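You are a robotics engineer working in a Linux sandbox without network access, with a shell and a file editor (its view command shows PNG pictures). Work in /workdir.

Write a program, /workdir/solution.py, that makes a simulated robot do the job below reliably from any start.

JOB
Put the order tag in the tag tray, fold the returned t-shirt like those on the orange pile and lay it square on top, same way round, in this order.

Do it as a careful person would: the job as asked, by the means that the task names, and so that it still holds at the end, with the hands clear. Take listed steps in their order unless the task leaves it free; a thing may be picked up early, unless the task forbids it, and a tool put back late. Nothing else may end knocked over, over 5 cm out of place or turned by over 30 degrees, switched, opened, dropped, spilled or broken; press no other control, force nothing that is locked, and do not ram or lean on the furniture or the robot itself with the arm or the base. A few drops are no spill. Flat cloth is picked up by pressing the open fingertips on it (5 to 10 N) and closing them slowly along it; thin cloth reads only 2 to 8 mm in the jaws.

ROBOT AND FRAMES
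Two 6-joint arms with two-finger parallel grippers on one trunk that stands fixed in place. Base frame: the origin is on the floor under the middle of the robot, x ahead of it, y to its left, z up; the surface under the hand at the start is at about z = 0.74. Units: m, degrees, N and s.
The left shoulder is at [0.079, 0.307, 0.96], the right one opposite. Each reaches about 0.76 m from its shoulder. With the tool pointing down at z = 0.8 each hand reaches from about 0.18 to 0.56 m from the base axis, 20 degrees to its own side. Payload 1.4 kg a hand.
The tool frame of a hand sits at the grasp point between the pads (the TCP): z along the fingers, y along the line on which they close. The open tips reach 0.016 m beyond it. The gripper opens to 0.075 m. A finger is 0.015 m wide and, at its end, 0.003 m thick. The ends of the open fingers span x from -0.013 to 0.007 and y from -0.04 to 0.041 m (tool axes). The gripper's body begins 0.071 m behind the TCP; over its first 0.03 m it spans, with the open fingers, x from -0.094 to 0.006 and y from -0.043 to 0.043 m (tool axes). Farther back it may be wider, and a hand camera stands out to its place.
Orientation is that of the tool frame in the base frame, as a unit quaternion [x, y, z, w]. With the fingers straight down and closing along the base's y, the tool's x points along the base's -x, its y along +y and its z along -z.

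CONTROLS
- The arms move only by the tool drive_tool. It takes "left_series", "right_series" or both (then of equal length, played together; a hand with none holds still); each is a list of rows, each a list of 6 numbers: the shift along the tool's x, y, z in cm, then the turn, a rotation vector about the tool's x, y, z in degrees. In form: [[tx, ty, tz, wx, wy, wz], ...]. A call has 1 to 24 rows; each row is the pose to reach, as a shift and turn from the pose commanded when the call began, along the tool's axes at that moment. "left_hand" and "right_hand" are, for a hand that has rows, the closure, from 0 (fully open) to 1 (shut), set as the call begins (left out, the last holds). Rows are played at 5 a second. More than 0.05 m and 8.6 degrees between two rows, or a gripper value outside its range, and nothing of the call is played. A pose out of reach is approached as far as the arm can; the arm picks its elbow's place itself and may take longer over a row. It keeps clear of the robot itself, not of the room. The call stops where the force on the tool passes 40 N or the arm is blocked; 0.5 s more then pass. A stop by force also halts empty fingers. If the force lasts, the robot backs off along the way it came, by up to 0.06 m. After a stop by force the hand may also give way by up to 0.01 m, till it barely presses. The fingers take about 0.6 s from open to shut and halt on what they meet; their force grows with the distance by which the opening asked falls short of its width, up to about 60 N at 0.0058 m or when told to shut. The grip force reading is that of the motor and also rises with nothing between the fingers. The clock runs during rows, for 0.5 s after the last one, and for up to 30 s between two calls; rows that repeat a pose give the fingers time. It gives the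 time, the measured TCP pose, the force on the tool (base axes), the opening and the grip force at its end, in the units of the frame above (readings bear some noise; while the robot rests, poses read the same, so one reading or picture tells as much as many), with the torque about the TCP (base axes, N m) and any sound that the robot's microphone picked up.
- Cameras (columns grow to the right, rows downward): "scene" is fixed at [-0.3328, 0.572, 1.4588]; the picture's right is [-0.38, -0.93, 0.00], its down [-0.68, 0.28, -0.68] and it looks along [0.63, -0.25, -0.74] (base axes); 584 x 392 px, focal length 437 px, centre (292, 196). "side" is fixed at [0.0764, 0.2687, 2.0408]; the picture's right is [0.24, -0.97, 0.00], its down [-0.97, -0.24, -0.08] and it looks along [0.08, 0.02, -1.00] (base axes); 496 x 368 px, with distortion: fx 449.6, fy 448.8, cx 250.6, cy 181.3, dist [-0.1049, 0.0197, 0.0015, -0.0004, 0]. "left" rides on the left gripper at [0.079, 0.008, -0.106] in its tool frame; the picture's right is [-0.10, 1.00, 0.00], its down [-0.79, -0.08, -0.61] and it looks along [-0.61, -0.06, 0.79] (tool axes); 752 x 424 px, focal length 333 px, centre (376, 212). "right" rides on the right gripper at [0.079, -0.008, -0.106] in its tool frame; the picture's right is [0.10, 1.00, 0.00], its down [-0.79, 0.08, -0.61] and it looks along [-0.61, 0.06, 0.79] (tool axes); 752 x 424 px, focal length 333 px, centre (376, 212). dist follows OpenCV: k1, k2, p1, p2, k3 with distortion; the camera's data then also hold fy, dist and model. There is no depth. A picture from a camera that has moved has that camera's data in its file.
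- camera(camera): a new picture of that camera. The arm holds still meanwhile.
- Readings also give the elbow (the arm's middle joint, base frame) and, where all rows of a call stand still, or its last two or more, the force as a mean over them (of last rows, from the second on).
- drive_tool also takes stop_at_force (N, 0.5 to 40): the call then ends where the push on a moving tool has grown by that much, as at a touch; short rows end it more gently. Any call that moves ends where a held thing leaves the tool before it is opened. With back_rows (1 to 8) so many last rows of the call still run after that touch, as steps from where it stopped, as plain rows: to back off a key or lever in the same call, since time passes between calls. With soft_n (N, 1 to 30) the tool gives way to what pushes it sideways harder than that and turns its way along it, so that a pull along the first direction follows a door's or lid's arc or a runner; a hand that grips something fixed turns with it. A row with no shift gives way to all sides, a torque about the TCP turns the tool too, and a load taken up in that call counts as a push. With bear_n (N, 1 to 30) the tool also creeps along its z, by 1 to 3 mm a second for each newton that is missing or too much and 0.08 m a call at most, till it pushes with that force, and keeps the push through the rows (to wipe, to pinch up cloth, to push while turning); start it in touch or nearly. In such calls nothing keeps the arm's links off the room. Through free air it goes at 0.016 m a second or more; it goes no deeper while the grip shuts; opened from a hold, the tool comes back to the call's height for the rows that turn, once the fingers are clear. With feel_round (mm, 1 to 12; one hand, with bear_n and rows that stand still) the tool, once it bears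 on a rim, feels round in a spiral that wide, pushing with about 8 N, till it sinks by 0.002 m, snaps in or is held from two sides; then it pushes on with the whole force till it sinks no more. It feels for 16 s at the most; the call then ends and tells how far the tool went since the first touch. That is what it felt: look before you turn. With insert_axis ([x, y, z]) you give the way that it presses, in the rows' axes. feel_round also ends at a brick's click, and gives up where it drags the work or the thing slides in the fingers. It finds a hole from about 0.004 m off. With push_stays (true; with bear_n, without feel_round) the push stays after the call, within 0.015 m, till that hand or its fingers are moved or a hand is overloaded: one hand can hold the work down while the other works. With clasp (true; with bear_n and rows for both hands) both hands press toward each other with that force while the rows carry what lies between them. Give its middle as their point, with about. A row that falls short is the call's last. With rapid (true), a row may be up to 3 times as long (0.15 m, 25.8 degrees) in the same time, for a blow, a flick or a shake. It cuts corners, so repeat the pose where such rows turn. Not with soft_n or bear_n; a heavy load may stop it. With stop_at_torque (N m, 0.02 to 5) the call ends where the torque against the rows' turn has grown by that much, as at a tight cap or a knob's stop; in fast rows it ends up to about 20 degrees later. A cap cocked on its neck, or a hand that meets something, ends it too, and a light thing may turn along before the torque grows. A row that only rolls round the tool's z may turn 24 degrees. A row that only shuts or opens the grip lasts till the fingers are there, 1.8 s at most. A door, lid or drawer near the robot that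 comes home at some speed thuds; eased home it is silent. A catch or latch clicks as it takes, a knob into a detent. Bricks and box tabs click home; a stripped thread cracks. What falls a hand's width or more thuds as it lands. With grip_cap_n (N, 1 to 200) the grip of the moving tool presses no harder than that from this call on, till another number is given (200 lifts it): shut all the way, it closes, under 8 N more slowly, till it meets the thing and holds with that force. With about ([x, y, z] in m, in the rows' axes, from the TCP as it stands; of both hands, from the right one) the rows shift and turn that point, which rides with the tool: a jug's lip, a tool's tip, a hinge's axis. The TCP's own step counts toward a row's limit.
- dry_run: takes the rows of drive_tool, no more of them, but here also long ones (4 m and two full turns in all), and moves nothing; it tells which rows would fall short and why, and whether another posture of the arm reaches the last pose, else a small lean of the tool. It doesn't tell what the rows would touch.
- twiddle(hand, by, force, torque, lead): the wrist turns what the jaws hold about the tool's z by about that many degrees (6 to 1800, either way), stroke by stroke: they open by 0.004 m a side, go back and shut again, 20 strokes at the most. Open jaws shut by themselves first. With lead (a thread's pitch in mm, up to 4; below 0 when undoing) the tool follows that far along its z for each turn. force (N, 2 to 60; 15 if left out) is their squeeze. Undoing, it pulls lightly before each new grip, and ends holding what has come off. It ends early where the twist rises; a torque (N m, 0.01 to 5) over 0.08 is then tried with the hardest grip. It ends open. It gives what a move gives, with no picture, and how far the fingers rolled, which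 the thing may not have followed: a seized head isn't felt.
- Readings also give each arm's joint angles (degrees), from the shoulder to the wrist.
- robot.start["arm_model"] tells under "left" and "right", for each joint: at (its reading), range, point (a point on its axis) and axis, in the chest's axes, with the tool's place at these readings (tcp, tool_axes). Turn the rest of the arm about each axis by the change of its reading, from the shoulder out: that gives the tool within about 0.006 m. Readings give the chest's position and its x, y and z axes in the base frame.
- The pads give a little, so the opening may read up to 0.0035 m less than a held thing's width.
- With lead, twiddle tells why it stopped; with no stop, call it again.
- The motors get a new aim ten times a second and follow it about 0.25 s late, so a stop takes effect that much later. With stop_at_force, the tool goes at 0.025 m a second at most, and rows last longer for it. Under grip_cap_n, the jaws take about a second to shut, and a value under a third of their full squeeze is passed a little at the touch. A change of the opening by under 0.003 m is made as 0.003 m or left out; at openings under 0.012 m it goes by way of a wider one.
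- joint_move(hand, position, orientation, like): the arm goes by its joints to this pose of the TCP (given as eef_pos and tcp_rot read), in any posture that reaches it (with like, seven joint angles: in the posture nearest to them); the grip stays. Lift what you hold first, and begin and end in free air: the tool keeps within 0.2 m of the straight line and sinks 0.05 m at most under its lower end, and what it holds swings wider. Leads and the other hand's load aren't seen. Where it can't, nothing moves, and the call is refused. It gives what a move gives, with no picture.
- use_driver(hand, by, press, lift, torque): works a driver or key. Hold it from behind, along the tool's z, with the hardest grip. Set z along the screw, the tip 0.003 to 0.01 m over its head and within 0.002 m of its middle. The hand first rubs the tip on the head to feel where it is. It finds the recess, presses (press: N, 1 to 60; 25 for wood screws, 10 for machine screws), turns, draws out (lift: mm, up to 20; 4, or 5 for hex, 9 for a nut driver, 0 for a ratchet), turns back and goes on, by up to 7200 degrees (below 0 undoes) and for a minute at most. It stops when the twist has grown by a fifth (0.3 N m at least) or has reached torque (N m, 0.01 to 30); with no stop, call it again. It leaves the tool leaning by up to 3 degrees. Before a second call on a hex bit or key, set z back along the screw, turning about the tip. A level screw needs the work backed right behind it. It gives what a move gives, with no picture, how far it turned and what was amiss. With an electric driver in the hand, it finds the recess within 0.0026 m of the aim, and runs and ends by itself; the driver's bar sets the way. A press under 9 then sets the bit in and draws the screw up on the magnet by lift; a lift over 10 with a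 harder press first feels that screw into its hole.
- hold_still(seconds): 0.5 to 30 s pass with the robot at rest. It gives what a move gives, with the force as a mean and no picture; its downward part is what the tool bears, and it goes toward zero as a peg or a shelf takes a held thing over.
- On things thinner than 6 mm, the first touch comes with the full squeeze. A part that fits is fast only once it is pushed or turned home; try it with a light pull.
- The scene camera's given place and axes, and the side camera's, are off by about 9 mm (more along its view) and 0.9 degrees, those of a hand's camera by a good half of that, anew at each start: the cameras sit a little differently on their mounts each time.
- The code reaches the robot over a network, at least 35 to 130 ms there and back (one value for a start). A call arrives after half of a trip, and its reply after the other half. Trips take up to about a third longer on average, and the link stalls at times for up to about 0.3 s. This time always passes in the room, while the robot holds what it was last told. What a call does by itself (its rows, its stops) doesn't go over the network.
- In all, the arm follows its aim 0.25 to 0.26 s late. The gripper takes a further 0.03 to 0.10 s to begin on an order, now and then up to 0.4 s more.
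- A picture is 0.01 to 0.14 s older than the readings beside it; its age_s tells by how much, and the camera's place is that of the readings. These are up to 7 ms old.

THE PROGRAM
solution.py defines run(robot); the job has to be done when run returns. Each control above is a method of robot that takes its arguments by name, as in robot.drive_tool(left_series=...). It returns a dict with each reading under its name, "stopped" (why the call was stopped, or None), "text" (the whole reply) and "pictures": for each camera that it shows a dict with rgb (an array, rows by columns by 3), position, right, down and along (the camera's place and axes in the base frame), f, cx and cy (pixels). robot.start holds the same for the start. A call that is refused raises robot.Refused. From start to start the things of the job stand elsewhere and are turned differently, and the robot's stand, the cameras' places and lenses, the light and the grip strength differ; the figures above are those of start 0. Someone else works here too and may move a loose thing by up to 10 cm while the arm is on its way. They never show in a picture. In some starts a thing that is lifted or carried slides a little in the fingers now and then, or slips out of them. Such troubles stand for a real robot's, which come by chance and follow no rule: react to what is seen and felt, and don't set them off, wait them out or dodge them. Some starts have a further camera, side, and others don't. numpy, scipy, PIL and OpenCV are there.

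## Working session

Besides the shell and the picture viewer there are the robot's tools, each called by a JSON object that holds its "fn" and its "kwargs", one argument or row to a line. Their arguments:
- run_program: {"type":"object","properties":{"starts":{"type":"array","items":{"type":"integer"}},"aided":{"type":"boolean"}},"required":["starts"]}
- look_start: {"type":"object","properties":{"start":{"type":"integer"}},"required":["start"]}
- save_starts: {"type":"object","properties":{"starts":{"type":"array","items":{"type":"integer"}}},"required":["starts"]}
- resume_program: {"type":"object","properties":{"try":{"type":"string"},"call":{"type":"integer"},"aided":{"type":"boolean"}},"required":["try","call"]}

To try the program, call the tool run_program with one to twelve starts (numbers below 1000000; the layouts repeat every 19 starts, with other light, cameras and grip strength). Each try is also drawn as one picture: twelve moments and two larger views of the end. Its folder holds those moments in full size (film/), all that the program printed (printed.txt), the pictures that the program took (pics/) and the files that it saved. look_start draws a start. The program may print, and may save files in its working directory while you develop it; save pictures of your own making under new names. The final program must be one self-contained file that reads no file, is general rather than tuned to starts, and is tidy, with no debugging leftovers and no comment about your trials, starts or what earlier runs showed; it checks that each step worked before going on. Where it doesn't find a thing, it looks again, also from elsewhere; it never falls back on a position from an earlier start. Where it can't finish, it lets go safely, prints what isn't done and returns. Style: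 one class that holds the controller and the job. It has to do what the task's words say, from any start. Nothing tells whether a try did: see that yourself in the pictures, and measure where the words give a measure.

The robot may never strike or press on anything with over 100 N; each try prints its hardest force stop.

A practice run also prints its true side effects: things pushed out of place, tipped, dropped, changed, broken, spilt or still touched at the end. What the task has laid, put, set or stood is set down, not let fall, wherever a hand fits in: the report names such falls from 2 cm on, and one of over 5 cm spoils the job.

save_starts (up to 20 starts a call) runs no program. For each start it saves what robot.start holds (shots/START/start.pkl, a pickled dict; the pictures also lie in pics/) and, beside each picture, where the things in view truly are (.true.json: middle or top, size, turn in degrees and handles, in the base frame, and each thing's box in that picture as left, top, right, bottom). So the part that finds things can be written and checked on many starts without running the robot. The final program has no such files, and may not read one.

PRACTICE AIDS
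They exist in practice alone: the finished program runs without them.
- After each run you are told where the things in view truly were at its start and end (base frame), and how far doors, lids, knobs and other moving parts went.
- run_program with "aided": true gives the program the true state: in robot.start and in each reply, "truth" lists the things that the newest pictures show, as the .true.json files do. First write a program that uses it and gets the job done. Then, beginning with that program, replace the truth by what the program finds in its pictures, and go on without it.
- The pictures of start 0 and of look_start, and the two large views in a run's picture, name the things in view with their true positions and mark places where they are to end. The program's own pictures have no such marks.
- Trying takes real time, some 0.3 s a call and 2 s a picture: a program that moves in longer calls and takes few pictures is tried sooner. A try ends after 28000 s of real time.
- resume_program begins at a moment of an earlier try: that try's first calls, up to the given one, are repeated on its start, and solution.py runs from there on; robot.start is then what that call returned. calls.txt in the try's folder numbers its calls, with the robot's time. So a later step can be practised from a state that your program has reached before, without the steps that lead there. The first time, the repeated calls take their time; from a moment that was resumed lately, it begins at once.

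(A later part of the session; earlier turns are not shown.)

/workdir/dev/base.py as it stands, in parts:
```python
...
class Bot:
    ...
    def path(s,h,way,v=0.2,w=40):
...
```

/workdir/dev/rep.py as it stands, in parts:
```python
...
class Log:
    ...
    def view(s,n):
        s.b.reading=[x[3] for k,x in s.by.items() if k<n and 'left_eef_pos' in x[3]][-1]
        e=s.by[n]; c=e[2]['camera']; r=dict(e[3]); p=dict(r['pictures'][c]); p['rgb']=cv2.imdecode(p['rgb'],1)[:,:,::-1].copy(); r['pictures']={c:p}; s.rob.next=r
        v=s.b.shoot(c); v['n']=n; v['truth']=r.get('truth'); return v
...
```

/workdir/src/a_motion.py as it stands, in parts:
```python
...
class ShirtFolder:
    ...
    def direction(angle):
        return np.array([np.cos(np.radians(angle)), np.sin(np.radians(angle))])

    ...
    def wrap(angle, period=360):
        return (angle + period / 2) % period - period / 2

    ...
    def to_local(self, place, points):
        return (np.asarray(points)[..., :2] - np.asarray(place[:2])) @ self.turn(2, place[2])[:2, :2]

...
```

View /workdir/tmp/m.png

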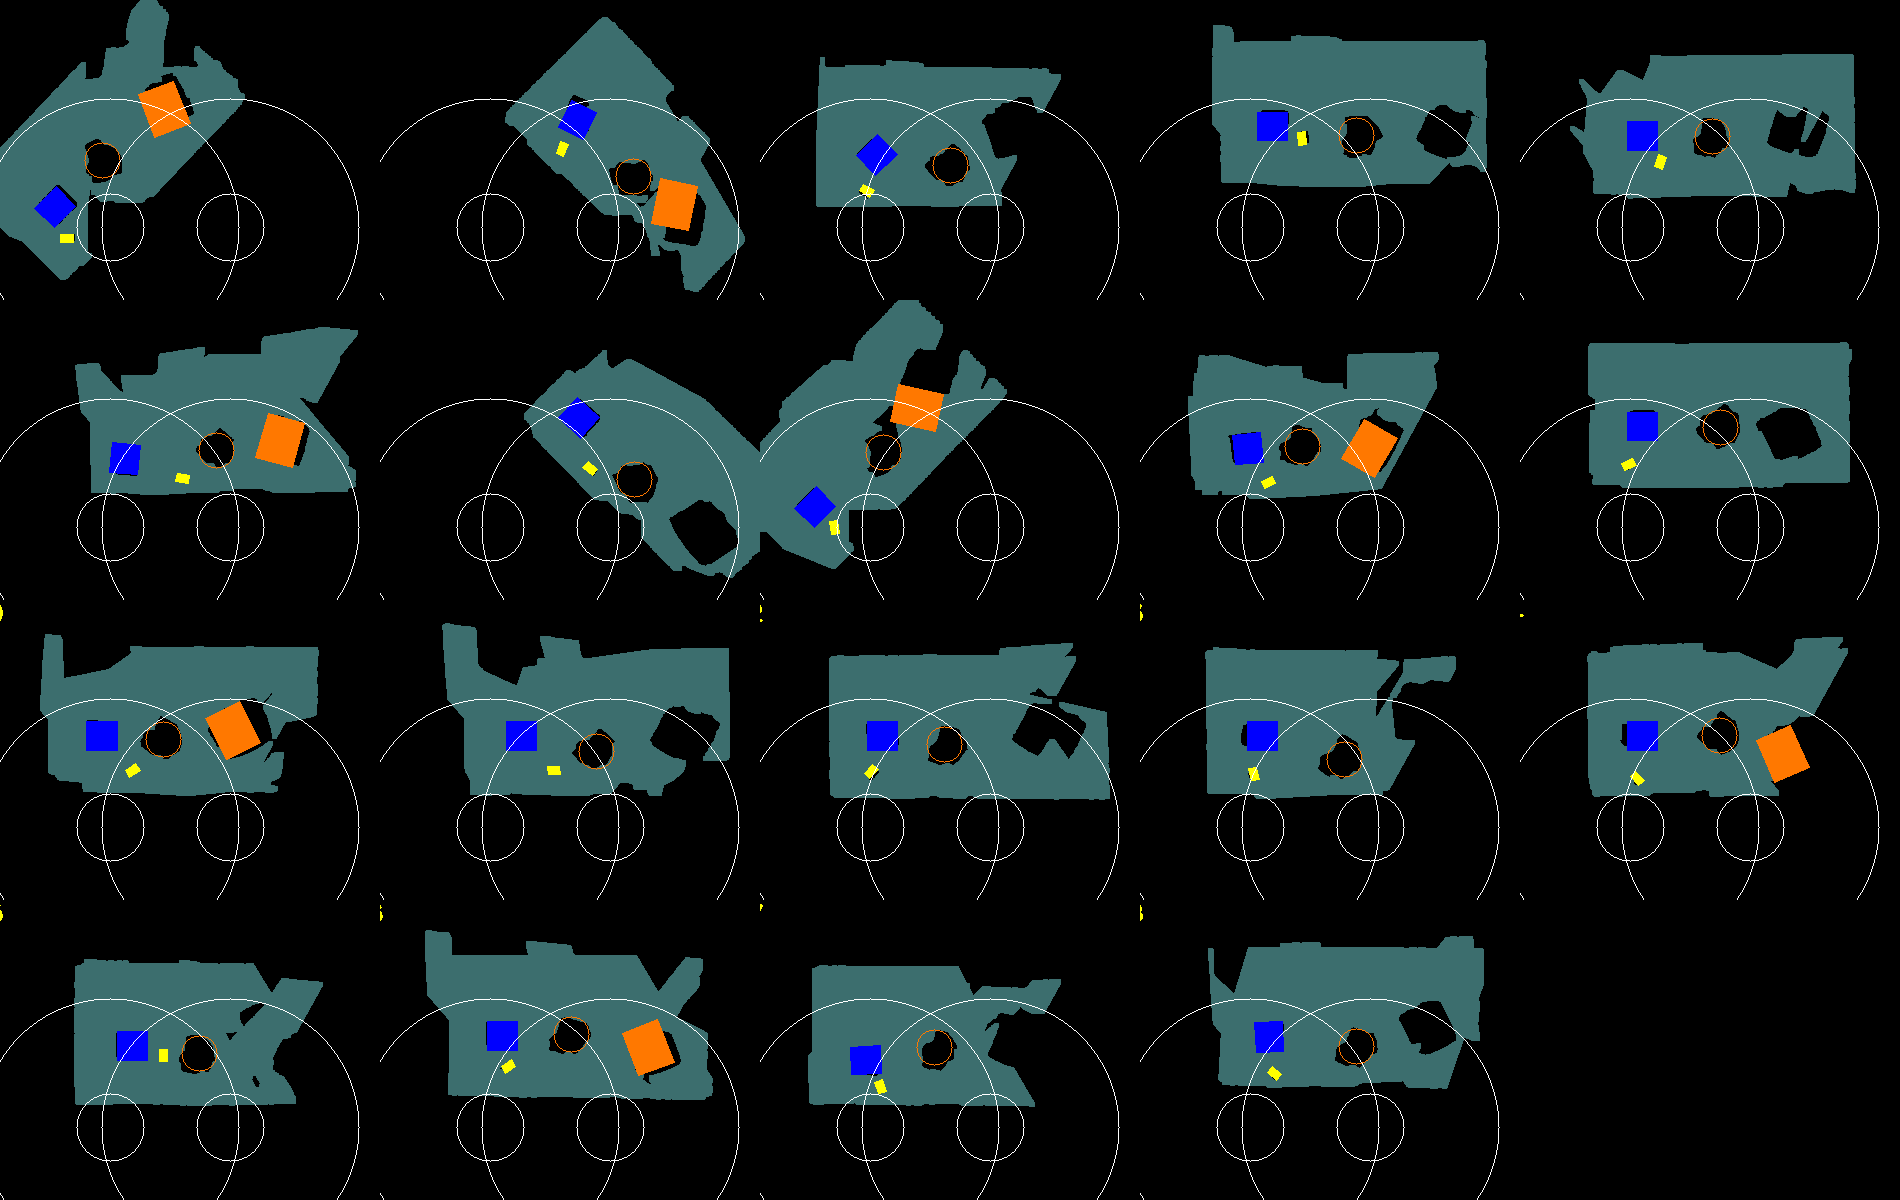

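```bash
cd /workdir/dev && export OMP_NUM_THREADS=1 && cat > ../tmp/p1.py <<'E'
import sys; sys.path.insert(0,'/workdir/dev')
from rep import *
for d in sorted(glob.glob('/workdir/runs/020_start*')):
    L=Log(d,-1); b=L.b; D=[x for x in L.data if x[1] in('pile','push')]; print(d[-7:], {k:np.round((b.places[k][:2]-L.truth[n]['centre'][:2])*1000) for k,n in(('tray','tag tray'),('tag','order tag'))})
    for i,(n,t,x) in enumerate(D):
        if t=='pile' and len(x[1])==3 and i==0: print('   est-top',np.round((np.array(x[0])-x[1][0])*[1000,1000,1]))
        if t=='push' and i+1<len(D):
            pl,c,way,l,tip=x; A=np.array(D[i-1][2][1]); B=np.array(D[i+1][2][1])
            if len(A)!=3 or len(B)!=3: continue
            r=L.by[n][3]; R=Rot.from_quat(r['right_tcp_rot']).as_matrix(); u=np.r_[b.direction(way),0]
            print('   off',np.round(b.to_local(pl,c)*1000),'l',l,'way in tool',np.round(R.T@u,2),'tipz',round((tip[2]-.74)*1000),'moves top/mid/bot',[np.round([*(1000*b.to_local(a,c2[:2])),b.wrap(c2[2]-a[2],180)]).astype(int).tolist() for a,c2 in zip(A,B)])
L=Log('/workdir/runs/019_start14',-1); v=L.view(22); cv2.imwrite('/workdir/tmp/m.png',v['rgb'][:,:,::-1])
E
python ../tmp/p1.py
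```

```text
start12 {'tray': array([8., 4.]), 'tag': array([5., 4.])}
   est-top [ -6.   7. 359.]
   off [ -0. -94.] l 0.09 way in tool [-0.91 -0.2   0.38] tipz 6 moves top/mid/bot [[11, 102, -9], [12, 98, -8], [4, 84, -6]]
   off [  0. -94.] l 0.02 way in tool [0.91 0.15 0.38] tipz 6 moves top/mid/bot [[3, 22, -4], [2, 21, -4], [2, 23, -5]]
start13 {'tray': array([-3., 14.]), 'tag': array([-6.,  9.])}
   est-top [ 0. 16.  0.]
   off [40. 94.] l 0.05 way in tool [-0.87  0.22  0.44] tipz 7 moves top/mid/bot [[-8, -50, -11], [-9, -46, -10], [-3, -44, -10]]
   off [-60.  94.] l 0.06 way in tool [-0.89 -0.25  0.38] tipz 9 moves top/mid/bot [[18, -41, 22], [12, -25, 22], [9, -24, 22]]
start15 {'tray': array([-13.,   9.]), 'tag': array([-13.,   4.])}
   est-top [-10.   4.  -0.]
   off [  0. -94.] l 0.09 way in tool [-0.86  0.36  0.36] tipz 12 moves top/mid/bot [[7, 94, -10], [8, 91, -9], [5, 75, -7]]
   off [40. 94.] l 0.05 way in tool [ 0.95 -0.13  0.3 ] tipz 11 moves top/mid/bot [[-1, -28, -4], [0, -13, -3], [-1, -10, -3]]
   off [-60.  94.] l 0.06 way in tool [-0.95 -0.1   0.3 ] tipz 8 moves top/mid/bot [[5, -42, 19], [4, -38, 15], [1, -23, 11]]
start17 {'tray': array([16.,  6.]), 'tag': array([15.,  3.])}
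   est-top [ 14.   4. 360.]
   off [ -0. -94.] l 0.09 way in tool [ 0.68 -0.59  0.44] tipz 4 moves top/mid/bot [[0, 1, 0], [1, 0, 0], [0, 0, 0]]
   off [40. 94.] l 0.05 way in tool [ 0.91 -0.25  0.33] tipz 7 moves top/mid/bot [[-3, -48, -14], [-9, -45, -14], [-5, -50, -14]]
   off [-60.  94.] l 0.06 way in tool [ 0.93 -0.02  0.38] tipz 3 moves top/mid/bot [[5, -40, 18], [12, -44, 18], [11, -42, 19]]
   off [  0. -94.] l 0.02 way in tool [ 0.88 -0.06  0.47] tipz 6 moves top/mid/bot [[-4, 32, -7], [-5, 31, -6], [-2, 22, -3]]
start18 {'tray': array([ 9., -9.]), 'tag': array([ 5., -5.])}
   est-top [-23. -16.  -4.]
   off [40. 94.] l 0.05 way in tool [-0.9   0.13  0.41] tipz 12 moves top/mid/bot [[-16, -50, -11], [-9, -36, -8], [-5, -32, -7]]
   off [-60.  94.] l 0.06 way in tool [-0.89 -0.18  0.41] tipz 10 moves top/mid/bot [[25, -39, 14], [17, -43, 13], [15, -42, 14]]
_start3 {'tray': array([-1., -7.]), 'tag': array([ -6., -10.])}
   est-top [-25.  -7.  -1.]
   off [ -0. -94.] l 0.09 way in tool [-0.92  0.17  0.35] tipz 10 moves top/mid/bot [[16, 107, -9], [16, 100, -10], [8, 85, -8]]
   off [-60.  94.] l 0.06 way in tool [-0.91 -0.25  0.33] tipz 13 moves top/mid/bot [[13, -42, 20], [10, -30, 12], [5, -17, 8]]
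_start4 {'tray': array([ 19., -26.]), 'tag': array([ 13., -19.])}
   est-top [-34. -24. 356.]
   off [ -0. -94.] l 0.09 way in tool [-0.91 -0.07  0.41] tipz 6 moves top/mid/bot [[15, 99, -11], [12, 103, -10], [8, 88, -9]]
   off [-60.  94.] l 0.06 way in tool [0.97 0.04 0.25] tipz 6 moves top/mid/bot [[16, -41, 22], [16, -45, 18], [15, -42, 17]]
_start9 {'tray': array([6., 3.]), 'tag': array([3., 2.])}
   est-top [-5. -1. -1.]
   off [40. 94.] l 0.05 way in tool [-0.93  0.04  0.36] tipz 12 moves top/mid/bot [[-12, -44, -11], [-6, -29, -7], [-2, -20, -5]]
   off [-60.  94.] l 0.06 way in tool [-0.9  -0.22  0.39] tipz 8 moves top/mid/bot [[31, -37, 15], [24, -42, 15], [19, -42, 15]]
```

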